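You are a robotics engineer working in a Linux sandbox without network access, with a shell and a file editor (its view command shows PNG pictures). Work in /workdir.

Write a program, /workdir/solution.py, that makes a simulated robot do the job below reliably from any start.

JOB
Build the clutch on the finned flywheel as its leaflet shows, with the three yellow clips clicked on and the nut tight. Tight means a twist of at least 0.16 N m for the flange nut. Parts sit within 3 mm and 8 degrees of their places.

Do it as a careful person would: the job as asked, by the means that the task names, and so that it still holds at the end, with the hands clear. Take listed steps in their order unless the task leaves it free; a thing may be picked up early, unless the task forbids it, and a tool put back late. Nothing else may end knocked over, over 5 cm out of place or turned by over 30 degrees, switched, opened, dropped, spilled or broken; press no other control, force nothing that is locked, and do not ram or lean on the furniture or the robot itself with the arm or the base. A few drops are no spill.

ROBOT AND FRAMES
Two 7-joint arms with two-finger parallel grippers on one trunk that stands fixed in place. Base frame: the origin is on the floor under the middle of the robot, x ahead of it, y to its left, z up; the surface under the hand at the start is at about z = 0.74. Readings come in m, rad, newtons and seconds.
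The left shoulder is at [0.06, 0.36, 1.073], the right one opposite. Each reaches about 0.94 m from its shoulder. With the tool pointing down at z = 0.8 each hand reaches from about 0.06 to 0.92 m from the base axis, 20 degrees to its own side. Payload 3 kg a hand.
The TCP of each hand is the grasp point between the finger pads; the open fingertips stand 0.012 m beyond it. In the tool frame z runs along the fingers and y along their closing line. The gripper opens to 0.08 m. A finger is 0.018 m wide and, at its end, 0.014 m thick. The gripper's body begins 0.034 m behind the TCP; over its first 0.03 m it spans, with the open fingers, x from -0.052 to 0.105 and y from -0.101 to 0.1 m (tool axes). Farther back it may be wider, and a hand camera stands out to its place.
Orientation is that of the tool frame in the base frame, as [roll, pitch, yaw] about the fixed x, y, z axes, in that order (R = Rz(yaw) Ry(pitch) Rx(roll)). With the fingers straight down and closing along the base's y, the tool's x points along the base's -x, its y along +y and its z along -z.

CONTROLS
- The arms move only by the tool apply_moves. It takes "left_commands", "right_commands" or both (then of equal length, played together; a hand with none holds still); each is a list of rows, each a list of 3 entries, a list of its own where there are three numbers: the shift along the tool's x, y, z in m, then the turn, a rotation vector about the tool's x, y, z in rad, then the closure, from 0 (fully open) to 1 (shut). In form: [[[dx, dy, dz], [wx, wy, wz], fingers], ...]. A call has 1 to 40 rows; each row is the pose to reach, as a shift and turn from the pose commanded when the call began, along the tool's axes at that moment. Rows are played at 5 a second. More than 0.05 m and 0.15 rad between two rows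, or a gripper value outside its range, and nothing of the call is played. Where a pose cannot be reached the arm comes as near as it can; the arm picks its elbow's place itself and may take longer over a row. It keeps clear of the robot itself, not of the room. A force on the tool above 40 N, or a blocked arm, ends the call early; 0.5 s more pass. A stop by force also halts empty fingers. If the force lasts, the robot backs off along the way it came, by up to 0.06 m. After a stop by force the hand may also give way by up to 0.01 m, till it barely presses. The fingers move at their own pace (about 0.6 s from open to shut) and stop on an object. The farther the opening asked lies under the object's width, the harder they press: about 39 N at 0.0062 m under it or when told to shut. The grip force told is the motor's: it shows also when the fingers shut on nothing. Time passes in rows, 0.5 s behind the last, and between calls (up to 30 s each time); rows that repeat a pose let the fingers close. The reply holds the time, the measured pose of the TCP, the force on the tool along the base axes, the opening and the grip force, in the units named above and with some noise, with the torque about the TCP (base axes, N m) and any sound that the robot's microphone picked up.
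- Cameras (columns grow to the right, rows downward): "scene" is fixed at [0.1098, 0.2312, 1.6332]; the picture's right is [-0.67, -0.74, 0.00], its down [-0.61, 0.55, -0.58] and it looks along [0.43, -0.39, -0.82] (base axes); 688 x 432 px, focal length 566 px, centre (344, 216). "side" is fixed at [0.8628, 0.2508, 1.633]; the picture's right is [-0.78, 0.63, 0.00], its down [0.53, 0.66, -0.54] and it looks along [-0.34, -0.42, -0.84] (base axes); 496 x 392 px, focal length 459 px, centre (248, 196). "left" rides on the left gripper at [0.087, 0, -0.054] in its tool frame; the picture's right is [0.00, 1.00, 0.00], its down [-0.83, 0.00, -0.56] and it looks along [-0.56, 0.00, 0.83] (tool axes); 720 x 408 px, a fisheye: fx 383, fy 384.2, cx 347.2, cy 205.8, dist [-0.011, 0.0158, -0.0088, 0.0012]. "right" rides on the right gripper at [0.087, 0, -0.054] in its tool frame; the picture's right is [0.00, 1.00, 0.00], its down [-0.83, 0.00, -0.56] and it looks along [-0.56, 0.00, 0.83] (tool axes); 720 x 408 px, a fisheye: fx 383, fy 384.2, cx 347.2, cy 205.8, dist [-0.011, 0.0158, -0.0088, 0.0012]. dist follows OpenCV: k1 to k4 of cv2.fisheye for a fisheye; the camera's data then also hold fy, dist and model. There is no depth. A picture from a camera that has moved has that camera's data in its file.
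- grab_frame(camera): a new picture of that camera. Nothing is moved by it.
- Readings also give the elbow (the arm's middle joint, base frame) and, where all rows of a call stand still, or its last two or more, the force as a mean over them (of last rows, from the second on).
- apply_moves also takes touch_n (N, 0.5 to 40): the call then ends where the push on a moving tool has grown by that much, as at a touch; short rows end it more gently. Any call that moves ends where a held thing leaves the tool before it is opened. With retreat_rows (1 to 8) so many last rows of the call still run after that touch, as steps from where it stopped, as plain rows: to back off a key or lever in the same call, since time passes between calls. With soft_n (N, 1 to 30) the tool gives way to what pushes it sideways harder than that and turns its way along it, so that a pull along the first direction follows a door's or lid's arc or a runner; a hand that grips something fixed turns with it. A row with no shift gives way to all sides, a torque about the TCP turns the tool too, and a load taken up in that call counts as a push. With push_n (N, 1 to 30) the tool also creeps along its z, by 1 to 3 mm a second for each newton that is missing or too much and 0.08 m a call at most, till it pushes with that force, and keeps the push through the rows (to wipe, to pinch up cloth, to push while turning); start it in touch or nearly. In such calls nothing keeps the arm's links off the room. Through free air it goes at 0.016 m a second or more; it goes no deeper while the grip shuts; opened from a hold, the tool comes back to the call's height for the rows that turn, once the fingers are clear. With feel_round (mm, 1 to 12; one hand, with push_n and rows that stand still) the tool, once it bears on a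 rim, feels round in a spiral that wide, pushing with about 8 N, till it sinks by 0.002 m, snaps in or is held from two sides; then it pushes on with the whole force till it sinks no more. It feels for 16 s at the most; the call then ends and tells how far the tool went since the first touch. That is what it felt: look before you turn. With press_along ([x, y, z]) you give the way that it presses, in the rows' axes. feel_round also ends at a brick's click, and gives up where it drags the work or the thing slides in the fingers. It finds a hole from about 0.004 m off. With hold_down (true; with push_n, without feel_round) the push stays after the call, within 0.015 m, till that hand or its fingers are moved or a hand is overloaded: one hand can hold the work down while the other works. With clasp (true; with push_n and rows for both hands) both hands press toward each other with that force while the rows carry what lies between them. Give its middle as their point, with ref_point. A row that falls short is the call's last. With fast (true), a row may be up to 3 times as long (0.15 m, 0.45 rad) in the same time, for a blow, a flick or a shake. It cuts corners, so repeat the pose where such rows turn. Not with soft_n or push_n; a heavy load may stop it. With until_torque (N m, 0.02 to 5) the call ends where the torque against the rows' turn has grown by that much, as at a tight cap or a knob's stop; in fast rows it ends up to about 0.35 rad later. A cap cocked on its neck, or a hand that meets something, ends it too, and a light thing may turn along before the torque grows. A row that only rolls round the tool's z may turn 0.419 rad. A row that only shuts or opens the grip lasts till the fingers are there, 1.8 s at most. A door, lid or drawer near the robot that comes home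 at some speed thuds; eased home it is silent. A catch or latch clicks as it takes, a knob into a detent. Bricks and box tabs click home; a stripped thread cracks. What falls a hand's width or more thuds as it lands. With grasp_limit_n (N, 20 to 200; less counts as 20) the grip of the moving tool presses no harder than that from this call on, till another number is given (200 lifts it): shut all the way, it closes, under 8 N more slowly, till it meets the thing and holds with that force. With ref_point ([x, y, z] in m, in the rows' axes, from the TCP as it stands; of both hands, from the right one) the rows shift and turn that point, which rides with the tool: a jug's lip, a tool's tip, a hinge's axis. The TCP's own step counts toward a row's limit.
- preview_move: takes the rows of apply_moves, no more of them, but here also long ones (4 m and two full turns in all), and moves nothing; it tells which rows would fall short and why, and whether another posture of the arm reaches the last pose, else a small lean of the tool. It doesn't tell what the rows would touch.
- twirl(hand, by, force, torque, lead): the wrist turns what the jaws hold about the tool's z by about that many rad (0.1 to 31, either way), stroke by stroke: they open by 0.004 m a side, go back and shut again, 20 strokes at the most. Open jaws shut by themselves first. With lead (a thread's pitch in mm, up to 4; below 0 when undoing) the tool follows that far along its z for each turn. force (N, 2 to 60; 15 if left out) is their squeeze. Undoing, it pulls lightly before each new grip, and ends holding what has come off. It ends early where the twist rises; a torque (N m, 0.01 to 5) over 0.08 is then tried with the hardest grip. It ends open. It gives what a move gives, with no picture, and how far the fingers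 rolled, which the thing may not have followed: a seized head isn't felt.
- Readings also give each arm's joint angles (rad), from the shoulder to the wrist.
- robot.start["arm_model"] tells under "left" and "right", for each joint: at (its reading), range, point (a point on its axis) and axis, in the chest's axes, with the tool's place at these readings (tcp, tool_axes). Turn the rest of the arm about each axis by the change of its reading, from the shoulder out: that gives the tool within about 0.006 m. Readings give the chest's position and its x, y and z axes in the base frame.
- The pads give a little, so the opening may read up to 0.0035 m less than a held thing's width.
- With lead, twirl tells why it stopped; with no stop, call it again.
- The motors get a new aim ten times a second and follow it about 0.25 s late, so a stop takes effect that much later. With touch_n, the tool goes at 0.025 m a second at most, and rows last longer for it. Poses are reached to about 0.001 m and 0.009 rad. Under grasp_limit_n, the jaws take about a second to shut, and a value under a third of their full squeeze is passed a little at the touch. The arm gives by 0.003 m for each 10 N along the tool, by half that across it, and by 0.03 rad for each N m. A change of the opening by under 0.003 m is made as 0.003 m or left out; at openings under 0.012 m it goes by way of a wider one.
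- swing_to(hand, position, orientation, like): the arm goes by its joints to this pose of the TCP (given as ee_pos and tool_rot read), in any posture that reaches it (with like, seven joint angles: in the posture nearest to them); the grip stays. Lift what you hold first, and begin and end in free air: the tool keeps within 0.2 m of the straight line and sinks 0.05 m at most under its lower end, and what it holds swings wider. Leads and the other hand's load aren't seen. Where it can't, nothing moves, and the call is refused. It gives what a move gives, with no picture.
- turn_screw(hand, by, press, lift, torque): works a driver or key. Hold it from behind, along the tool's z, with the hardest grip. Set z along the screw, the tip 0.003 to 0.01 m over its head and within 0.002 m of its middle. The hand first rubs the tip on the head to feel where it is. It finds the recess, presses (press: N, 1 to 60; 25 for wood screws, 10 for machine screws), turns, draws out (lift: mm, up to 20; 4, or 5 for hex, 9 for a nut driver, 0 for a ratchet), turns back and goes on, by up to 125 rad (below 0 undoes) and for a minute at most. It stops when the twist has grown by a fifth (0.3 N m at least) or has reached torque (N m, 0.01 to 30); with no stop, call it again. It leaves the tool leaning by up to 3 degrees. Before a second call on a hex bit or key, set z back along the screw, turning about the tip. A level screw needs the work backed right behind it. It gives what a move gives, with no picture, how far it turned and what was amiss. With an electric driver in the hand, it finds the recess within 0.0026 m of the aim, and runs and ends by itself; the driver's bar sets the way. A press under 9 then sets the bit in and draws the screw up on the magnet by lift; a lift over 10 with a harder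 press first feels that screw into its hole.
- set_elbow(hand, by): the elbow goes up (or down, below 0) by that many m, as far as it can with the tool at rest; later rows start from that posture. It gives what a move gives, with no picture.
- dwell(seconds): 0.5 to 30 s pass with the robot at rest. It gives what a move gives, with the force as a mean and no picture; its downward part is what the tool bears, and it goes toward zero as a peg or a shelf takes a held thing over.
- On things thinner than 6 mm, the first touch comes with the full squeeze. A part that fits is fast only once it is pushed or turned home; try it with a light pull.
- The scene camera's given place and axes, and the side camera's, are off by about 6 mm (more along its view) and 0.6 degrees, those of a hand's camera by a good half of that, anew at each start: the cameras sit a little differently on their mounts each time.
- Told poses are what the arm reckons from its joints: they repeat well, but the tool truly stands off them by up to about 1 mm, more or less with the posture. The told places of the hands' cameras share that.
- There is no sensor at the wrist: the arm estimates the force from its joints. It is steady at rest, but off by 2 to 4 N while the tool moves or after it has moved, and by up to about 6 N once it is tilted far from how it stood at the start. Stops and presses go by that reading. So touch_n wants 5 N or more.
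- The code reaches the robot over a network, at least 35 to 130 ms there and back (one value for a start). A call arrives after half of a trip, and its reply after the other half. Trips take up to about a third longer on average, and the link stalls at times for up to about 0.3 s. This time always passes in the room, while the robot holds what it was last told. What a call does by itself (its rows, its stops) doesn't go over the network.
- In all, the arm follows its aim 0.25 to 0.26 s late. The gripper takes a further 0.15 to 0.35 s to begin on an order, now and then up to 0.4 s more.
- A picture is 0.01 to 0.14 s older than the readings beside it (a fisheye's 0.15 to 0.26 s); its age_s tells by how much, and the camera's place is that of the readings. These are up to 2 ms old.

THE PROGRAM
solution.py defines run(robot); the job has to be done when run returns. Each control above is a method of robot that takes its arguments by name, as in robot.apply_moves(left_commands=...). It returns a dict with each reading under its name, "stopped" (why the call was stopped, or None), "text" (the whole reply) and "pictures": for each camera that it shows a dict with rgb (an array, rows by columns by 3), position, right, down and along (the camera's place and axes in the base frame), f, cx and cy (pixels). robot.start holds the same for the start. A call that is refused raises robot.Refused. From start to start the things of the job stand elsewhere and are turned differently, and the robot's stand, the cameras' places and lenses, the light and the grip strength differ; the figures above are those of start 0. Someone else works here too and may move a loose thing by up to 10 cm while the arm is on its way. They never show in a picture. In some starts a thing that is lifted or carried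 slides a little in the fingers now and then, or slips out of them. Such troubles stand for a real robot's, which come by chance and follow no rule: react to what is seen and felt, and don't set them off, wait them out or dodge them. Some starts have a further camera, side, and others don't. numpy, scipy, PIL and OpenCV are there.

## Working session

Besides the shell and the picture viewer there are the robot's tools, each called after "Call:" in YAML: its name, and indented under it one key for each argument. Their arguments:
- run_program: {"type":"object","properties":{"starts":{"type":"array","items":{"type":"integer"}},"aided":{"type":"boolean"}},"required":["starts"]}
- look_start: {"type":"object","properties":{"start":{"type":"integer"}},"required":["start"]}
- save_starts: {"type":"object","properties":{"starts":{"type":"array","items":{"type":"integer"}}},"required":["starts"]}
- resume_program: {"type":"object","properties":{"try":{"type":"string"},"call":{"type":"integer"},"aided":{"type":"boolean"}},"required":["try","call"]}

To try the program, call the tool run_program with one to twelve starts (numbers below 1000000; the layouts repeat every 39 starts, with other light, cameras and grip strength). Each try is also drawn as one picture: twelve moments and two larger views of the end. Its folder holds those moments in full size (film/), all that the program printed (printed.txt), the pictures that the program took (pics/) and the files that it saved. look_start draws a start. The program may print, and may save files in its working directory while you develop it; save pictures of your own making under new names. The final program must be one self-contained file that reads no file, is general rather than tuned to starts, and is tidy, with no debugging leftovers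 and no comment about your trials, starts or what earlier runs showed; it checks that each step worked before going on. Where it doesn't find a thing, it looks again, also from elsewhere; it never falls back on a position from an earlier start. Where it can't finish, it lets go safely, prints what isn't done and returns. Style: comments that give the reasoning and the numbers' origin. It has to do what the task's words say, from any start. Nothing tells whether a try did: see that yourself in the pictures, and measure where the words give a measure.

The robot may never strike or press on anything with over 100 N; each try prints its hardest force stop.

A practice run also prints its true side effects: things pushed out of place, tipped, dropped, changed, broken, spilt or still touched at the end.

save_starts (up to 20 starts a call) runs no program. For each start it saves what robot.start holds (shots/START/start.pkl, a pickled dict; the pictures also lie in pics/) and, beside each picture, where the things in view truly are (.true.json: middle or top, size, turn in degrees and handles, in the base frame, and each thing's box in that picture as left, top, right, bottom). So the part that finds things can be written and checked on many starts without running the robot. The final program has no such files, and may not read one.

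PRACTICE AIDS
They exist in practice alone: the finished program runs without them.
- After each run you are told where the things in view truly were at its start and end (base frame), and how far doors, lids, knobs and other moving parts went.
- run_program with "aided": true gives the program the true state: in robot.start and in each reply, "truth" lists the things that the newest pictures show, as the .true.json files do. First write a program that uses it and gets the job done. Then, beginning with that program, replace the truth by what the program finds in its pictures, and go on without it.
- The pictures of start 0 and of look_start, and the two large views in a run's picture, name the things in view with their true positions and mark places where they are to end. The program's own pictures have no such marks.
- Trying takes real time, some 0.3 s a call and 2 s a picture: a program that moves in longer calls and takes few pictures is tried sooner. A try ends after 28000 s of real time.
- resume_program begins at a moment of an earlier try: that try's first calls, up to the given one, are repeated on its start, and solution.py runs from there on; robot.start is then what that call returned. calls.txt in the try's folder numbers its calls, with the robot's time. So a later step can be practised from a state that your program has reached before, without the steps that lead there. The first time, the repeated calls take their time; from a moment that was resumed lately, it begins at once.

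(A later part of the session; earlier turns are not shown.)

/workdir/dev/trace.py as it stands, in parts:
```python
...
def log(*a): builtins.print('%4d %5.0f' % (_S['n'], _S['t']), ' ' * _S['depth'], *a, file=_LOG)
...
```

```bash
cd /workdir && cat > dev/fal.sh <<'EOF'
#!/bin/bash
grep 'PRINT\|find_fallen\|study ->\|take \|locate -> .* clip\|locate -> False\|tip_fly\| load ' runs/$1/log.txt | sed 's/  */ /g; s/TRUTH-est /T/; s/ feel [01]//; s/locate -> /L /; s/study -> /S /' | cut -c1-${2:-120}
EOF
chmod +x dev/fal.sh; dev/fal.sh 038_start44 | sed -n '/find_fallen.*\[\[/,$p' | head -64; echo;  grep -B5 "exp trouble" runs/038_start41/log.txt | cut -c1-220
```

```text
 46 56 find_fallen spots [[597.0, 283.0], [899.0, -381.0], [907.0, -382.0], [684.0, 323.0], [926.0, -396.0], [766.0, 323
 62 81 take bush [729.1 10. 0. ] y0.0 t0.00 right yaw 0.79 lean 0.30
 72 92 load bush [11.3 -0.2 28.9] shift [ 0.4 -0.1 -0.6] tilt 0.01 m0.90 T[-0. 0. -0.] tilt 1
 78 106 PRINT dropped bush ([0.43, -0.246, 0.753], 101)
 81 111 L True clip [ 727.2 -112.2 -0. ] y0.0 t0.00 m0.90 T[-0. 0. -0.] tilt 0
 81 111 take clip [ 727.2 -112.2 -0. ] y0.0 t0.00 right yaw 1.83 lean 0.30
 85 115 PRINT exp trouble the clip is not where it was
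 89 122 take shoe [490.5 124.3 0. ] y-123.4 t0.00 right yaw 0.22 lean 0.30
 99 134 load shoe [15.4 2.5 11.8] shift [ 5.1 -0.4 -4. ] tilt 0.02 m0.81 T[ 6. 2. -2.] tilt 0
 105 147 PRINT dropped shoe ([0.506, 0.006, 0.754], 90)
 109 155 L True clip [ 727.2 -400.8 0. ] y0.0 t0.00 m0.93 T[-0. -0. -0.] tilt 0
 109 155 take clip [ 727.2 -400.8 0. ] y0.0 t0.00 right yaw 0.00 lean 0.30
 119 167 load clip [ 6.2 -0.1 15.1] shift [ 0. -0. -0.3] tilt 0.02 m1.00 T[-1. 1. -0.] tilt 0
 125 182 PRINT dropped clip ([0.657, 0.075, 0.745], 180)
 171 240 find_fallen spots [[501.0, 5.0], [431.0, -248.0], [594.0, 336.0], [948.0, -418.0], [965.0, -431.0]]
 182 256 S False [501.1 5. 0.1] y0.0 t0.00 m0.00 T[ -71. -251. -3.] tilt 101
 192 274 S False [594. 335.9 0.1] y0.0 t0.00 m0.37 T[-164. -582. -3.] tilt 101
 203 292 S True [ 434.2 -261.1 15.7] y4.1 t1.72 m0.61 T[ 1. 0. -0.] tilt 101
 214 310 S True [499.4 5. 36.5] y-44.0 t1.59 m0.80 T[-0. -0. 1.] tilt 90
 219 324 take shoe [499.4 5. 36.5] y-44.0 t1.59 right yaw 3.97 lean 0.15
 230 341 load shoe [-5.5 1.8 4.5] shift [-0.4 1.2 0.1] tilt 1.57 m0.91 T[0. 0. 0.] tilt 89
 239 359 PRINT upright shoe T[-0. 1. 0.] tilt 0
 242 364 L True clip [657.8 74.9 8.8] y0.0 t3.14 m0.93 T[-1. 0. 1.] tilt 180
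 242 364 take clip [657.8 74.9 8.8] y0.0 t3.14 left yaw -3.14 lean 0.40
 254 385 load clip [-0.6 -0.3 7.5] shift [ 0.2 -0.3 -0.4] tilt 3.12 m0.83 T[-0. -1. -0.] tilt 179
 263 409 L False clip [530. -80. 0.1] y0.0 t0.00 m0.50 T[ 3. -3. 3.] tilt 90
 273 421 S True [535.9 -79.4 5.9] y-30.5 t1.52 m0.88 T[-0. 0. 1.] tilt 90
 273 421 take clip [535.9 -79.4 5.9] y-30.5 t1.52 right yaw -0.61 lean 0.00
 284 438 load clip [-7.7 4.3 11.3] shift [-7.1 -0. 3.6] tilt 1.53 m0.47 T[-7. 5. 5.] tilt 90
 291 446 L False clip [530. -70. 0.1] y0.0 t0.00 m0.43 T[-3. -2. 3.] tilt 90
 301 458 S True [529.9 -68.2 5.7] y151.2 t1.52 m0.00 T[-0. -0. 1.] tilt 90
 301 458 take clip [529.9 -68.2 5.7] y151.2 t1.52 right yaw -0.58 lean 0.00
 312 476 load clip [2.9 4.3 5.3] shift [ 3.4 -0. -2.6] tilt 1.53 m0.47 T[ 2. -2. -2.] tilt 90
 319 485 L False clip [530. -70. 0.1] y0.0 t0.00 m0.40 T[-0. -5. 3.] tilt 90
 329 498 S True [528.2 -78.6 6.8] y-30.0 t1.60 m0.00 T[-0. -0. 0.] tilt 90
 329 498 take clip [528.2 -78.6 6.8] y-30.0 t1.60 right yaw 1.08 lean -0.60
 340 514 load clip [ 2.9 0.2 13.3] shift [ 0. 0.2 -0.2] tilt 1.65 m0.79 T[ 0. -1. 0.] tilt 89
 347 529 L True clip [526. -68.2 8.8] y0.0 t3.14 m0.87 T[-0. 0. 1.] tilt 180
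 347 529 take clip [526. -68.2 8.8] y0.0 t3.14 right yaw -0.52 lean 0.40
 358 544 load clip [-4.5 -0.2 11.2] shift [-4.2 -0.2 2.9] tilt 3.01 m0.82 T[-3. 2. 2.] tilt 179
 367 564 L False clip [530. -80. 0.1] y0.0 t0.00 m0.47 T[-0. -0. 3.] tilt 90
 377 577 S True [532.8 -76.3 5.9] y149.5 t1.53 m0.94 T[-0. -0. 1.] tilt 90
 377 577 take clip [532.8 -76.3 5.9] y149.5 t1.53 right yaw -0.60 lean 0.00
 388 594 load clip [2.4 4.3 5.6] shift [ 2.4 -0. -2.3] tilt 1.54 m0.47 T[ 1. -1. -1.] tilt 90
 395 602 L False clip [530. -70. 0.1] y0.0 t0.00 m0.30 T[-0. -4. 3.] tilt 90
 405 615 S True [532. -70.9 5.8] y151.4 t1.53 m0.00 T[0. 1. 1.] tilt 90
 405 615 take clip [532. -70.9 5.8] y151.4 t1.53 right yaw -0.57 lean 0.00
 416 633 load clip [-7.3 4.3 10.7] shift [-7.3 -0. 3.4] tilt 1.53 m0.47 T[-8. 4. 5.] tilt 90
 423 640 L False clip [530. -70. 0.1] y0.0 t0.00 m0.63 T[-5. 1. 3.] tilt 90
 433 653 S True [527.3 -65.8 5.8] y147.5 t1.54 m0.78 T[0. 0. 1.] tilt 90
 433 653 take clip [527.3 -65.8 5.8] y147.5 t1.54 right yaw -0.62 lean 0.00
 444 671 load clip [-2.8 3.4 13.1] shift [-3.2 -0.9 5.9] tilt 1.54 m0.47 T[-3. 4. 6.] tilt 90
 452 680 L False clip [530. -70. 0.1] y0.0 t0.00 m0.50 T[-6. -0. 3.] tilt 90
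 462 692 S True [521.8 -73.5 6.8] y-32.1 t1.58 m0.00 T[ 0. -0. 0.] tilt 90
 462 692 take clip [521.8 -73.5 6.8] y-32.1 t1.58 right yaw 1.03 lean -0.60
 473 708 load clip [ 3.1 -0.2 14.1] shift [-0.4 -0.1 -0.2] tilt 1.63 m0.62 T[-0. -0. 1.] tilt 90
 480 723 L True clip [530.4 -69.9 8.8] y0.0 t3.14 m0.97 T[-0. -0. -0.] tilt 180
 480 723 take clip [530.4 -69.9 8.8] y0.0 t3.14 right yaw -0.52 lean 0.40
 491 737 load clip [-2.7 -0. 10.3] shift [-2.3 -0. 2.2] tilt 2.94 m0.82 T[-2. 1. 1.] tilt 180
 500 758 L False clip [530. -80. 0.1] y0.0 t0.00 m0.50 T[-4. -0. 3.] tilt 90
 510 770 S True [527.3 -75.6 6.5] y161.5 t1.57 m0.83 T[ 0. -0. 0.] tilt 90
 510 770 take clip [527.3 -75.6 6.5] y161.5 t1.57 right yaw -0.33 lean 0.00
 521 787 load clip [-2.2 5.4 12.6] shift [-1.9 1. 5.3] tilt 1.57 m0.52 T[-3. -0. 6.] tilt 90
 528 796 L True clip [517.3 -85.9 8.8] y0.0 t3.14 m0.97 T[-0. -0. 1.] tilt 180

  89   112   . r [ 550.2 -477.4   31.5] o13.0 F [-1.1, -0.3, -2.2] Tz -0.21 e-349  
  91   113       truth new pivot clip [0.55, -0.475, 0.76] -126.0 0
  91   113   look -> pic 25 yaw -1.57 lean 0.30 elbow [ 0.28 -0.35  1.31]
  91   113   load clip [ 6.6 -0.  14.7] shift [ 0.4 -0.  -0.4] tilt 0.03 m1.00 TRUTH-est [-0.  0.  0.] tilt 0
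  92   117   . r [ 607.1 -340.2   66.1] o13.0 F [1.0, -1.3, -1.8] Tz 0.05 e-429  ['the right forearm leant on something, up to 14 N', 'stopped in row 19 (right hand): the arm was blocked (forearm on something outside); t
  92   117  PRINT exp trouble the right hand did not get where it was sent
```

```bash
cd /workdir && wc -l src/* && cat src/10_base.py src/20_shapes.py
```

```text
   77 src/10_base.py
  210 src/20_shapes.py
  291 src/30_vision.py
  181 src/40_hand.py
  252 src/50_bench.py
  253 src/60_plan.py
  688 src/70_job.py
 1952 total
import cv2
import numpy as np
from scipy import fft, ndimage, spatial
from scipy.spatial.transform import Rotation

MM = 0.001
TURN = 2 * np.pi
UP = np.array([0.0, 0.0, 1.0])


class Trouble(Exception):
    """A step did not work out; the text says what was seen or felt."""


# ---------------------------------------------------------------------------
# Frames
# ---------------------------------------------------------------------------

def spin(vector):
    return Rotation.from_rotvec(vector).as_matrix()


def heading(angle):
    return np.array([np.cos(angle), np.sin(angle), 0.0])


def bearing(vector):
    return np.arctan2(vector[1], vector[0])


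def wrap(angle, period=TURN):
    return (angle + period / 2) % period - period / 2


def apart(a, b):
    """Distance between two points as seen from above."""
    return np.hypot(a[0] - b[0], a[1] - b[1])


class Pose:
    def __init__(self, pos=(0, 0, 0), axes=np.eye(3)):
        self.pos = np.array(pos, float)
        self.axes = axes

    @classmethod
    def flat(cls, pos, yaw=0.0):
        return cls(pos, spin(yaw * UP))

    def __call__(self, points):
        return np.asarray(points, float) @ self.axes.T + self.pos

    def __matmul__(self, other):
        return Pose(self(other.pos), self.axes @ other.axes)

    def inverse(self):
        return Pose(-self.pos @ self.axes, self.axes.T)

    def nudged(self, step):
        """Shifted by step[:3] and turned about its own origin by step[3:]."""
        return Pose(self.pos + step[:3], spin(step[3:]) @ self.axes)

    @property
    def yaw(self):
        return bearing(self.axes[:, 0])

    @property
    def tilt(self):
        return np.arccos(np.clip(self.axes[2, 2], -1, 1))


def tool_axes(yaw, lean=0.0):
    """Fingers down. At yaw 0 the camera is on the robot's side and looks ahead.

    A lean turns the tool about its closing line; above 0 it lowers the camera.
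    """
    return spin(yaw * UP) @ spin([0, -lean, 0]) @ np.diag([-1.0, 1.0, -1.0])


# ---------------------------------------------------------------------------
# The parts. Sizes are in mm, measured in calibrated pictures of the kit; a
# part's origin is in the middle of its underside.
# ---------------------------------------------------------------------------

RING = 25.35            # radius on which the flywheel's pins stand
GUIDE = 1.257           # from a pivot pin anticlockwise to its shoe's guide pin
DISC_TOP = 20.0
PIVOT_TOP = 39.6
COLLAR_TOP = 30.0
SHAFT_TOP = 60.0
STUD_TOP = 72.5
DRUM_SEAT = 22.0
THIRDS = np.arange(3) * TURN / 3

# Colours as multiples of the table's own, each with the leeway that shade and glare call for.
WOOD = (1.05, 0.33)
GREY = (0.2, 0.45)
COPPER = (2.05 - 0.15j, 0.73)
BRONZE = (1.8 + 0.8j, 0.7)
YELLOW = (2.4 + 1.4j, 1.2)


def arc(radius, z, start=0.0, end=TURN, at=(0, 0), count=None):
    """Points on a level circle, each with the direction in which the edge runs."""
    count = count or int(np.clip(radius * abs(end - start) / 1.5, 8, 60))
    a = start + (np.arange(count) + 0.5) * (end - start) / count
    c, s, o = np.cos(a), np.sin(a), np.zeros(count)
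    return np.c_[(at[0] + radius * c) * MM, (at[1] + radius * s) * MM, o + z * MM, -s, c, o]


def line(a, b, count=5):
    a, b = np.array(a, float), np.array(b, float)
    along = (b - a) / np.linalg.norm(b - a)
    points = a + np.linspace(0.15, 0.85, count)[:, None] * (b - a)
    return np.c_[points * MM, np.tile(along, (count, 1))]


def polygon(corners, z, count=5):
    return np.vstack([line((*a[:2], z), (*b[:2], z), count)
                      for a, b in zip(corners, np.roll(corners, 1, axis=0))])


def facing(eye, at=(0, 0)):
    return bearing(eye[:2] / MM - np.asarray(at)[:2])


def near(eye, radius, z, at=(0, 0), half=1.3):
    """The stretch of a circle that is turned toward the eye."""
    a = facing(eye, at)
    return arc(radius, z, a - half, a + half, at)


def far(eye, radius, z, at=(0, 0), half=1.6):
    a = facing(eye, at) + np.pi
    return arc(radius, z, a - half, a + half, at)


def flanks(eye, radius, low, high, at=(0, 0), count=5):
    """The two outlines of an upright cylinder."""
    half = np.arccos(min(1.0, radius / max(apart(eye / MM, at), 1e-6)))
    feet = [np.asarray(at)[:2] + radius * heading(facing(eye, at) + s * half)[:2] for s in (1, -1)]
    return np.vstack([line((*foot, low), (*foot, high), count) for foot in feet])


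def moved(edges, pose):
    return np.c_[pose(edges[:, :3]), edges[:, 3:] @ pose.axes.T]


class Shape:
    """What a part looks like.

    face     edges of its level top face, which look the same from everywhere
    sides    function of the eye: edges that shift with the point of view
    solids   upright cylinders (x, y, radius, low, high) that make up its bulk
    skin     points on its top where its colour shows
    colour   that colour and its leeway (see View.colour)
    period   turn after which it looks the same; 0 for a round part
    under    further edges, which show when it lies on its side or on its head
    """

    def __init__(self, name, face, sides, solids, skin, colour, period=0.0, under=()):
        self.name, self.face, self.sides, self.period = name, np.vstack(face), sides, period
        self.skin, self.colour, self.under = skin[:, :3], colour, list(under)
        self.solids = np.array(solids, float) * MM
        self.height = self.solids[:, 4].max()
        self.middle = np.append(self.solids[:, :2].mean(axis=0), 0.0)
        self.radius = max(apart(s, self.middle) + s[2] for s in self.solids)

    def edges(self, eye, every=False):
        return np.vstack(self.sides(eye) + self.under * bool(every))


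def hidden(points, eye, solids):
    """Which of the points lie behind one of the cylinders."""
    ray = eye - points
    x, y, radius, low, high = solids.T[:, :, None]
    rise = np.where(abs(ray[:, 2]) < 1e-6, 1e-6, ray[:, 2])
    ends = np.sort([(low - points[:, 2]) / rise, (high - 0.3 * MM - points[:, 2]) / rise], axis=0)
    first, last = np.maximum(ends[0], 0), np.minimum(ends[1], 1)
    dx, dy = x - points[:, 0], y - points[:, 1]
    s = (dx * ray[:, 0] + dy * ray[:, 1]) / (ray[:, 0] ** 2 + ray[:, 1] ** 2 + 1e-12)
    s = np.clip(s, first, last)
    miss = np.hypot(dx - s * ray[:, 0], dy - s * ray[:, 1])
    # The 0.3 mm keep a cylinder from hiding its own outline.
    return ((first < last) & (miss < radius - 0.3 * MM)).any(axis=0)


PIVOTS = [RING * heading(a)[:2] for a in THIRDS]
GUIDES = [RING * heading(a + GUIDE)[:2] for a in THIRDS]


def disc_sides(eye):
    return [far(eye, 50.5, 19.6, half=2.0), near(eye, 50.9, 18.9, half=1.0), near(eye, 51, 4.0, half=0.8)]


def flywheel_sides(eye):
    edges = disc_sides(eye) + [near(eye, 12.8, DISC_TOP), far(eye, 12.85, 29.55),
                               flanks(eye, 5.85, 36, 59, count=9), flanks(eye, 3.95, 63, 71)]
    for pivot, guide in zip(PIVOTS, GUIDES):
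        edges += [flanks(eye, 3.9, 21, 38, pivot, 8), far(eye, 2.6, PIVOT_TOP, pivot, 1.0)[::2],
                  flanks(eye, 1.85, 23, 30, guide, 3)]
    return edges


# What shows of the flywheel whatever is on it: its rim, beside a bulk as large as the drum.
DISC = Shape("flywheel", [arc(50, 19.8)], disc_sides,
             [(0, 0, 50.8, 0, 19.0), (0, 0, 41, 20, 46)], arc(46, DISC_TOP), GREY)
FLYWHEEL = Shape(
    "flywheel", [DISC.face], flywheel_sides,
    [(0, 0, 50.8, 0, 19.0), (0, 0, 12.7, 20, 30), (0, 0, 5.9, 30, SHAFT_TOP), (0, 0, 4, 60, STUD_TOP)]
    + [(*p, 3.9, 20, 38.5) for p in PIVOTS] + [(*g, 1.9, 20, 31) for g in GUIDES],
    DISC.skin, GREY, TURN / 3)

SHIM_THICK = 1.5
SHIM = Shape(
    "shim", [arc(8.4, SHIM_THICK), arc(4.4, SHIM_THICK)],
    lambda eye: [far(eye, 8.4, SHIM_THICK, half=1.9), near(eye, 4.55, SHIM_THICK, half=1.7)],
    [(0, 0, 8.4, 0, SHIM_THICK)], arc(6.4, SHIM_THICK), COPPER)

# The shims lie on the ribs of a wooden rack, or have slid off them. Its x axis runs along it.
RIBS, RIB_TOP, RACK_TOP = (-46, 0, 46), 15.0, 6.0
RACK_FACE = [polygon([(x - 5, -13), (x + 5, -13), (x + 5, 13), (x - 5, 13)], RIB_TOP) for x in RIBS]
RACK = Shape(
    "rack", RACK_FACE,
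    lambda eye: RACK_FACE + [line((-60, s * 13, RACK_TOP), (60, s * 13, RACK_TOP), 24) for s in (1, -1)]
    + [line((s * 60, -13, RACK_TOP), (s * 60, 13, RACK_TOP), 8) for s in (1, -1)],
    [(x, y, 5, RACK_TOP, RIB_TOP) for x in RIBS for y in (-9, 0, 9)]
    + [(x, 0, 13, 0, RACK_TOP) for x in range(-48, 49, 12)],
    line((-60, 0, RACK_TOP), (60, 0, RACK_TOP), 24), (1.2, 0.5), np.pi)

# A shoe's origin is the centre of its curve, which comes to lie on the shaft.
SHOE_TOP = 11.8
SHOE_TURN = 0.558       # the direction square to its length
SHOE_FACE = [
    arc(4.3, SHOE_TOP, at=PIVOTS[0]), arc(2.85, SHOE_TOP, at=GUIDES[0]),
    arc(8.55, SHOE_TOP, -3.0, 0.0, PIVOTS[0]), arc(16.4, SHOE_TOP, 0.05, 1.45),
    arc(34.0, SHOE_TOP - 0.2, 0.0, 1.45), arc(36.3, SHOE_TOP - 0.3, 0.3, 1.45),
    line((*17 * heading(1.53)[:2], SHOE_TOP), (*34 * heading(1.53)[:2], SHOE_TOP), 8),
    polygon([(25.1, 14.3), (19.0, 10.8), (15.5, 20.3)], SHOE_TOP, 4)]
SHOE = Shape(
    "shoe", SHOE_FACE, lambda eye: SHOE_FACE,
    [(*PIVOTS[0], 8.4, 0, SHOE_TOP)]
    + [(*26.4 * heading(a)[:2], 9.7, 0, SHOE_TOP) for a in (0.35, 0.65, 0.95, 1.25)],
    arc(30.5, SHOE_TOP, 0.2, 1.4), GREY, TURN, [edges * (1, 1, 0, 1, 1, 1) for edges in SHOE_FACE[:-1]])

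CLIP_TOP = 8.7
CLIP = Shape(
    "clip", [arc(6.7, CLIP_TOP)],
    lambda eye: [far(eye, 6.55, 8.5, half=1.3), near(eye, 6.85, 0), flanks(eye, 6.85, 0, 8, count=4)],
    [(0, 0, 6.85, 0, CLIP_TOP)], arc(4, CLIP_TOP), YELLOW, under=[arc(6.85, 0), arc(6.55, 8.5), arc(4.1, 0)])

BUSH_TOP = 32.0
BUSH = Shape(
    "bush", [arc(9.8, BUSH_TOP), arc(6.45, BUSH_TOP)],
    lambda eye: [far(eye, 9.5, BUSH_TOP), near(eye, 6.45, BUSH_TOP, half=1.5),
                 flanks(eye, 10.45, 15, 30, count=7), flanks(eye, 13.85, 0, 12), near(eye, 13.85, 0)],
    [(0, 0, 13.85, 0, 12.5), (0, 0, 10.45, 12.5, BUSH_TOP)], arc(8.2, BUSH_TOP), BRONZE,
    under=[arc(13.85, 0), arc(6.45, 0), arc(13.85, 12.5), arc(9.8, BUSH_TOP)])

DRUM_WEB, DRUM_TOP = 23.7, 39.1
DRUM_HOLES = [arc(5.4, DRUM_WEB, at=27.8 * heading(a), count=10) for a in np.arange(6) * TURN / 6]
DRUM = Shape(
    "drum", [arc(41.2, DRUM_WEB)] + DRUM_HOLES,
    lambda eye: [far(eye, 41.2, DRUM_WEB, half=1.8), near(eye, 41.3, 0.3, half=1.0), arc(16.8, DRUM_TOP),
                 near(eye, 11.2, DRUM_TOP, half=1.5)] + DRUM_HOLES,
    [(0, 0, 41.2, 0, DRUM_WEB), (0, 0, 16.8, DRUM_WEB, DRUM_TOP)], arc(37, DRUM_WEB), GREY, TURN / 6)

# The nut's x axis is square to a pair of its flats, 19 mm apart.
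NUT_TOP = 14.0
NUT_FACE = [polygon([11.0 * heading((k + 0.5) * TURN / 6) for k in range(6)], NUT_TOP), arc(4.2, NUT_TOP)]
NUT = Shape(
    "nut", NUT_FACE,
    lambda eye: NUT_FACE + [arc(13.45, 2.6)],
    [(0, 0, 13.4, 0, 2.6), (0, 0, 10.4, 2.6, NUT_TOP)], arc(7, NUT_TOP), GREY, TURN / 6,
    [arc(13.45, 0), arc(4.2, 0)])


def assembly(seated, pending=None):
    """The flywheel with these (shape, seat) pairs on it, as one shape. A pending one only hides things."""
    def sides(eye):
        return flywheel_sides(eye) + [moved(shape.edges(seat.inverse()(eye)), seat) for shape, seat in seated]

    solids = [FLYWHEEL.solids] + [
        np.c_[seat(shape.solids[:, :3] * (1, 1, 0))[:, :2], shape.solids[:, 2], shape.solids[:, 3:] + seat.pos[2]]
        for shape, seat in seated + [pending] * bool(pending)]
    whole = Shape("flywheel", [DISC.face], sides, np.vstack(solids) / MM, DISC.skin, GREY, TURN / 3)
    whole.middle, whole.radius = DISC.middle, DISC.radius
    return whole
```

```bash
cd /workdir && cat src/30_vision.py
```

```text
# ---------------------------------------------------------------------------
# Pictures
# ---------------------------------------------------------------------------

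TIP = 12 * MM           # the fingertips stand this far beyond the TCP
WIDE = 80 * MM
UPRIGHT = 0.25          # a part that is tilted by more has fallen over, or leans on something


def box(xs, ys, zs):
    return np.array([(x, y, z) for x in xs for y in ys for z in zs], float) * MM


def camera_pose(picture):
    axes = np.array([picture["right"], picture["down"], picture["along"]]).T
    return Pose(picture["position"], Rotation.from_matrix(axes).as_matrix())


class View:
    """One picture of a hand's fisheye camera."""

    def __init__(self, hand, picture):
        self.hand, self.tool, self.opening = hand, hand.pose, hand.opening
        self.focal = np.array([picture["f"], picture.get("fy", picture["f"])])
        self.centre = np.array([picture["cx"], picture["cy"]])
        self.dist = np.append(np.asarray(picture["dist"])[::-1], 1.0)
        # In logarithms an edge is as strong in shade as in light; the 12 grey
        # levels that are added keep the grain of black areas from counting.
        smooth = cv2.GaussianBlur(picture["rgb"].astype(np.float32), (0, 0), 0.7)
        self.image = np.log(smooth + 12)
        tone = np.log(cv2.GaussianBlur(smooth, (0, 0), 0.7) + 3)
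        self.chroma = tone[..., :2] - tone[..., 1:]
        self.clear = np.zeros(smooth.shape[:2], np.uint8)
        self.clear[3:-3, 3:-3] = 1
        half = self.opening / 2 / MM
        for s in (1, -1):
            pad = box((-9, 9), (s * half, s * (half + 14)), (-7, 11))
            root = box((-11, 11), (s * (half + 14), s * (half + 27)), (-27,))
            self.cover(self.tool(pad))
            self.cover(self.tool(np.vstack([box((-9, 9), (s * (half + 6), s * (half + 15)), (-6,)), root])))

    @property
    def camera(self):
        return self.tool @ self.hand.mount

    def project(self, points):
        q = self.camera.inverse()(points)
        r = np.hypot(q[..., 0], q[..., 1]) + 1e-12
        angle = np.arctan2(r, q[..., 2])
        return q[..., :2] * (angle * np.polyval(self.dist, angle ** 2) / r)[..., None] * self.focal + self.centre

    def paint(self, mask, points, value, margin=2):
        """Fill the convex outline of these points in a mask."""
        hull = cv2.convexHull(np.round(self.project(points)).astype(np.int32))
        cv2.fillConvexPoly(mask, hull, value)
        cv2.polylines(mask, [hull], True, value, 2 * margin + 1)

    def cover(self, points):
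        """Leave out of all measurements what lies behind these points."""
        self.paint(self.clear, points, 0)

    @staticmethod
    def sample(image, pixels, smooth=cv2.INTER_LINEAR):
        grid = np.atleast_2d(pixels[..., 0]), np.atleast_2d(pixels[..., 1])
        values = cv2.remap(image, *(g.astype(np.float32) for g in grid), smooth)
        return values.reshape(pixels.shape[:-1] + image.shape[2:])

    def shows(self, pixels):
        return self.sample(self.clear, pixels, cv2.INTER_NEAREST) > 0

    def colour(self, pixels):
        """Red over green and green over blue, in logarithms, as one complex number.

        It is divided by the same for the table, which takes out the camera's cast.
        """
        return self.sample(self.chroma, pixels) @ (1, 1j) / self.hand.wood

    def tinted(self, pixels, colour):
        """Whether the pixels are of this colour. Shade deepens a strong one, which does not count against it."""
        (tint, leeway), seen = colour, self.colour(pixels)
        if abs(tint) > 1.5:
            seen /= np.maximum(abs(seen / tint), 1)
        return self.shows(pixels) & (abs(seen - tint) < leeway)

    def misses(self, edges, reach):
        """Look across each edge for its image, up to reach pixels either way.

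        Returns how far off it lies (NaN where there is none), and by how many
        pixels a shift of the point along the base axes would close that gap.
        """
        points = edges[:, :3]
        pixels = self.project(points)
        slope = np.stack([self.project(points + 1e-5 * e) - pixels for e in np.eye(3)], axis=2) / 1e-5
        along = np.einsum("nij,nj->ni", slope, edges[:, 3:])
        along /= np.linalg.norm(along, axis=1, keepdims=True) + 1e-9
        across = along[:, ::-1] * (1, -1)
        steps = np.arange(-reach - 1, reach + 1.1, 0.5)
        track = pixels[:, None] + steps[:, None] * across[:, None]
        # Three tracks side by side calm the grain.
        profile = sum(self.sample(self.image, track + s * along[:, None], cv2.INTER_CUBIC) for s in (-1, 0, 1)) / 3
        grey = np.exp(profile)
        change = np.linalg.norm(grey[:, 2:] - grey[:, :-2], axis=2) / grey.mean(axis=(1, 2))[:, None]
        before, here, after = change[:, :-2], change[:, 1:-1], change[:, 2:]
        steps = steps[2:-2]
        # Of several edges take a strong and near one; 0.05 is twice the grain.
        merit = np.where((here >= before) & (here > after) & (here > 0.05),
                         np.minimum(here, 0.3) * np.exp(-(steps / reach) ** 2), 0)
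        best = np.arange(len(points)), merit.argmax(axis=1)
        bend = before[best] - 2 * here[best] + after[best]
        gap = steps[best[1]] + 0.25 * (before[best] - after[best]) / np.minimum(bend, -1e-9)
        return np.where(merit[best] > 0, gap, np.nan), np.einsum("ni,nij->nj", across, slope)


def corners(shape, pose):
    """For each cylinder of a part, the points round its two rims."""
    rim = np.array([heading(a) for a in np.arange(24) * TURN / 24])
    return [pose(np.vstack([rim * radius + (x, y, z) for z in (low, high)]))
            for x, y, radius, low, high in shape.solids]


def visible_edges(view, shape, pose, behind=None, every=False):
    """The part's edges that this picture can show, in the base frame.

    behind is another (shape, pose) that may hide some of them.
    """
    eye = pose.inverse()(view.camera.pos)
    edges = shape.edges(eye, every or pose.tilt > UPRIGHT)
    edges = moved(edges[~hidden(edges[:, :3], eye, shape.solids)], pose)
    if behind:
        back = behind[1].inverse()
        edges = edges[~hidden(back(edges[:, :3]), back(view.camera.pos), behind[0].solids)]
    return edges[view.shows(view.project(edges[:, :3]))] if len(edges) else edges


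def solve(rows, gaps, prior, reach):
    """Least squares in which stray edges count little; unknowns are in units of their spread."""
    step = np.zeros(len(prior))
    for scale in (reach, reach / 2, max(reach / 4, 0.5), max(reach / 4, 0.5)):
        # Neighbouring points of an edge err alike, so each counts as good to 1 px.
        weight = 1 / (1 + ((gaps - rows @ step) / scale) ** 2)
        step = np.linalg.solve(rows.T @ (rows * weight[:, None]) + np.eye(len(prior)),
                               rows.T @ (gaps * weight) - prior)
    return step


def spread(shift, height=0.0, tilt=0.0, turn=0.0):
    """How far a pose may be off, in mm and rad, as a matrix in the base axes."""
    return np.diag([shift * MM, shift * MM, height * MM, tilt, tilt, turn])


def hits(views, shape, pose, behind=None, every=False):
    """For each point on the part's edges, whether the pictures show it within a pixel of its place."""
    return np.concatenate([[]] + [abs(view.misses(edges, 2)[0]) < 1 for view in views
                                  if len(edges := visible_edges(view, shape, pose, behind, every))])


def match(views, shape, pose, behind=None):
    """The share of the edges that are where they should be; it takes 15 points for a full score."""
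    found = hits(views, shape, pose, behind)
    return found.sum() / max(len(found), 15)


def evidence(views, shape, pose):
    """Edges found less edges missed. Of two attitudes with the same outline, it favours the one that explains the holes."""
    return np.sum(2 * hits(views, shape, pose, every=True) - 1)


def fit(views, shape, pose, doubt, reaches=(5, 3, 2, 2), behind=None):
    """Move a part's pose, within the doubt (see spread), till its edges lie on those pictured."""
    total = np.zeros(6)
    for reach in reaches:
        rows, gaps = [np.zeros((0, 6))], [np.zeros(0)]
        for view in views:
            edges = visible_edges(view, shape, pose, behind)
            if len(edges):
                gap, pull = view.misses(edges, reach)
                found = ~np.isnan(gap)
                rows.append(np.c_[pull, np.cross(edges[:, :3] - pose.pos, pull)][found] @ doubt)
                gaps.append(gap[found])
        step = solve(np.vstack(rows), np.concatenate(gaps), total, reach)
        total += step
        pose = pose.nudged(doubt @ step)
    return pose


def search(view, shape, centre, half, step, most=8):
    """Level poses of a part within half of centre, as (score, pose), best first.

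    The picture is redrawn as seen from above at the height of the part's top
    face, where that face has the same outline wherever it lies. Edges are
    compared by direction alone, as glare can make a dark part a bright one.
    """
    size = fft.next_fast_len(int(2 * (half + shape.radius) / step) + 4)
    offsets = (np.arange(size) - size // 2) * step
    x, y = np.meshgrid(centre[0] + offsets, centre[1] + offsets, indexing="ij")
    pixels = view.project(np.stack([x, y, np.full_like(x, centre[2] + shape.face[0, 2])], axis=-1))
    above = cv2.GaussianBlur(view.sample(view.image, pixels), (0, 0), 0.8)
    slope = cv2.Sobel(above, -1, 0, 1, scale=1 / 8) + 1j * cv2.Sobel(above, -1, 1, 0, scale=1 / 8)
    field = (slope ** 2).sum(axis=2)      # squaring makes opposite directions equal
    field *= ndimage.binary_erosion(view.shows(pixels), iterations=2) / (abs(field) + 0.04 ** 2)
    spectrum = fft.fft2(field.astype(np.complex64))
    turns = max(1, int(shape.period * shape.radius / (2.5 * step)))
    best, best_yaw = np.zeros((size, size)), np.zeros((size, size))
    for yaw in np.arange(turns) * shape.period / turns:
        edges = moved(shape.face - np.r_[shape.middle, 0, 0, 0], Pose.flat((0, 0, 0), yaw))
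        pattern = np.zeros((size, size), np.complex64)
        np.add.at(pattern, tuple(np.round(edges[:, :2].T / step).astype(int)), -(edges[:, 3] + 1j * edges[:, 4]) ** 2)
        score = fft.ifft2(spectrum * fft.fft2(pattern).conj()).real / len(edges)
        best_yaw[score > best] = yaw
        best = np.maximum(best, score)
    best[np.maximum(abs(x - centre[0]), abs(y - centre[1])) > half] = 0
    peaks = np.argwhere((best > 0.25) & (best == ndimage.maximum_filter(best, int(shape.radius / step) | 1)))
    peaks = sorted(map(tuple, peaks), key=lambda p: -best[p])[:most]
    return [(best[p], Pose.flat((x[p], y[p], centre[2]), best_yaw[p]) @ Pose(-shape.middle)) for p in peaks]


def turn_to_match(views, shape, pose, behind=None):
    """Try a round part's turn in steps of 2 degrees, for its pins or holes."""
    tries = [Pose.flat(pose.pos, yaw) for yaw in np.arange(0, shape.period, np.radians(2))]
    return max(tries, key=lambda p: match(views, shape, p, behind))


def pad_edges(view):
    """Straight edges of the black finger pads: a target fixed to the tool (mm, as pictured).

    They run so that the pad lies on the same side of each.
    """
    half, edges = view.opening / 2 / MM, []
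    for s in (1, -1):
        ends = [[(9, s * (half + 2), 9.4), (9, s * (half + 9.5), 9.4)],
                [(9, s * (half + 9.15), 9), (9, s * (half + 9.15), -5)],
                [(-9, s * (half + 8), -5.45), (-9, s * (half + 1), -5.45)]]
        edges += [line(*pair[::s], count=7) for pair in ends]
    return moved(np.vstack(edges), view.tool)


def find_pads(hand, view):
    """First correction of a camera's place: of all shifts up to 13 mm, the one that fits the pads."""
    edges = pad_edges(view)
    along = view.project(edges[:, :3] + 1e-4 * edges[:, 3:]) - view.project(edges[:, :3])
    inward = along[:, ::-1] * (-1, 1) / np.linalg.norm(along, axis=1, keepdims=True)
    steps = np.arange(-13, 13.1, 0.5) * MM
    shifts = np.stack(np.meshgrid(steps, steps, steps[::2]), axis=-1).reshape(-1, 3)
    grey, scores = view.image.mean(axis=2), []
    for some in np.array_split(shifts, 16):
        pixels = view.project(edges[:, :3] - (some @ view.camera.axes.T)[:, None])
        darker = view.sample(grey, pixels - 2 * inward) - view.sample(grey, pixels + 2 * inward)
        scores.append((np.clip(darker, -0.2, 0.4) * (pixels[..., 1] < len(grey) - 3)).sum(axis=1))
    hand.mount = hand.mount @ Pose(shifts[np.concatenate(scores).argmax()])
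    calibrate(hand, [view], reaches=(3, 2, 2))


def calibrate(hand, views, shape=None, pose=None, reaches=(6, 4, 3, 2, 2)):
    """Correct the place of a hand's camera on its mount.

    The finger pads fix it near the TCP. A part that was pictured from several
    sides also fixes its aim; that part's pose is found along with it.
    """
    # The mount is off by some 3 mm and 0.35 degrees; told poses, by 0.2 mm between nearby postures.
    scale = np.r_[[3 * MM] * 3, [0.006] * 3, np.diag(spread(10, 3, 0, 0.1)), [0.2 * MM] * 3 * len(views)]
    total = np.zeros(len(scale))
    total[:6] = np.r_[hand.mount.pos - hand.told_mount.pos,
                      Rotation.from_matrix(hand.mount.axes @ hand.told_mount.axes.T).as_rotvec()] / scale[:6]
    for reach in reaches:
        rows, gaps = [], []
        for i, view in enumerate(views):
            own = slice(12 + 3 * i, 15 + 3 * i)
            targets = [(pad_edges(view), None)]
            if shape:
                here = Pose(pose.pos + (total * scale)[own], pose.axes)
                targets.append((visible_edges(view, shape, here), here))
            for edges, here in targets:
                if not len(edges):
                    continue
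                gap, pull = view.misses(edges, reach)
                row = np.zeros((len(gap), len(scale)))
                row[:, :3] = -pull @ view.tool.axes
                row[:, 3:6] = -np.cross(edges[:, :3] - view.camera.pos, pull) @ view.tool.axes
                if here:
                    row[:, 6:12] = np.c_[pull, np.cross(edges[:, :3] - here.pos, pull)]
                    row[:, own] = pull
                rows.append(row[~np.isnan(gap)] * scale)
                gaps.append(gap[~np.isnan(gap)])
        step = solve(np.vstack(rows), np.concatenate(gaps), total, reach)
        total += step
        hand.mount = hand.mount.nudged((step * scale)[:6])
        if shape:
            pose = pose.nudged((step * scale)[6:12])
    return pose
```

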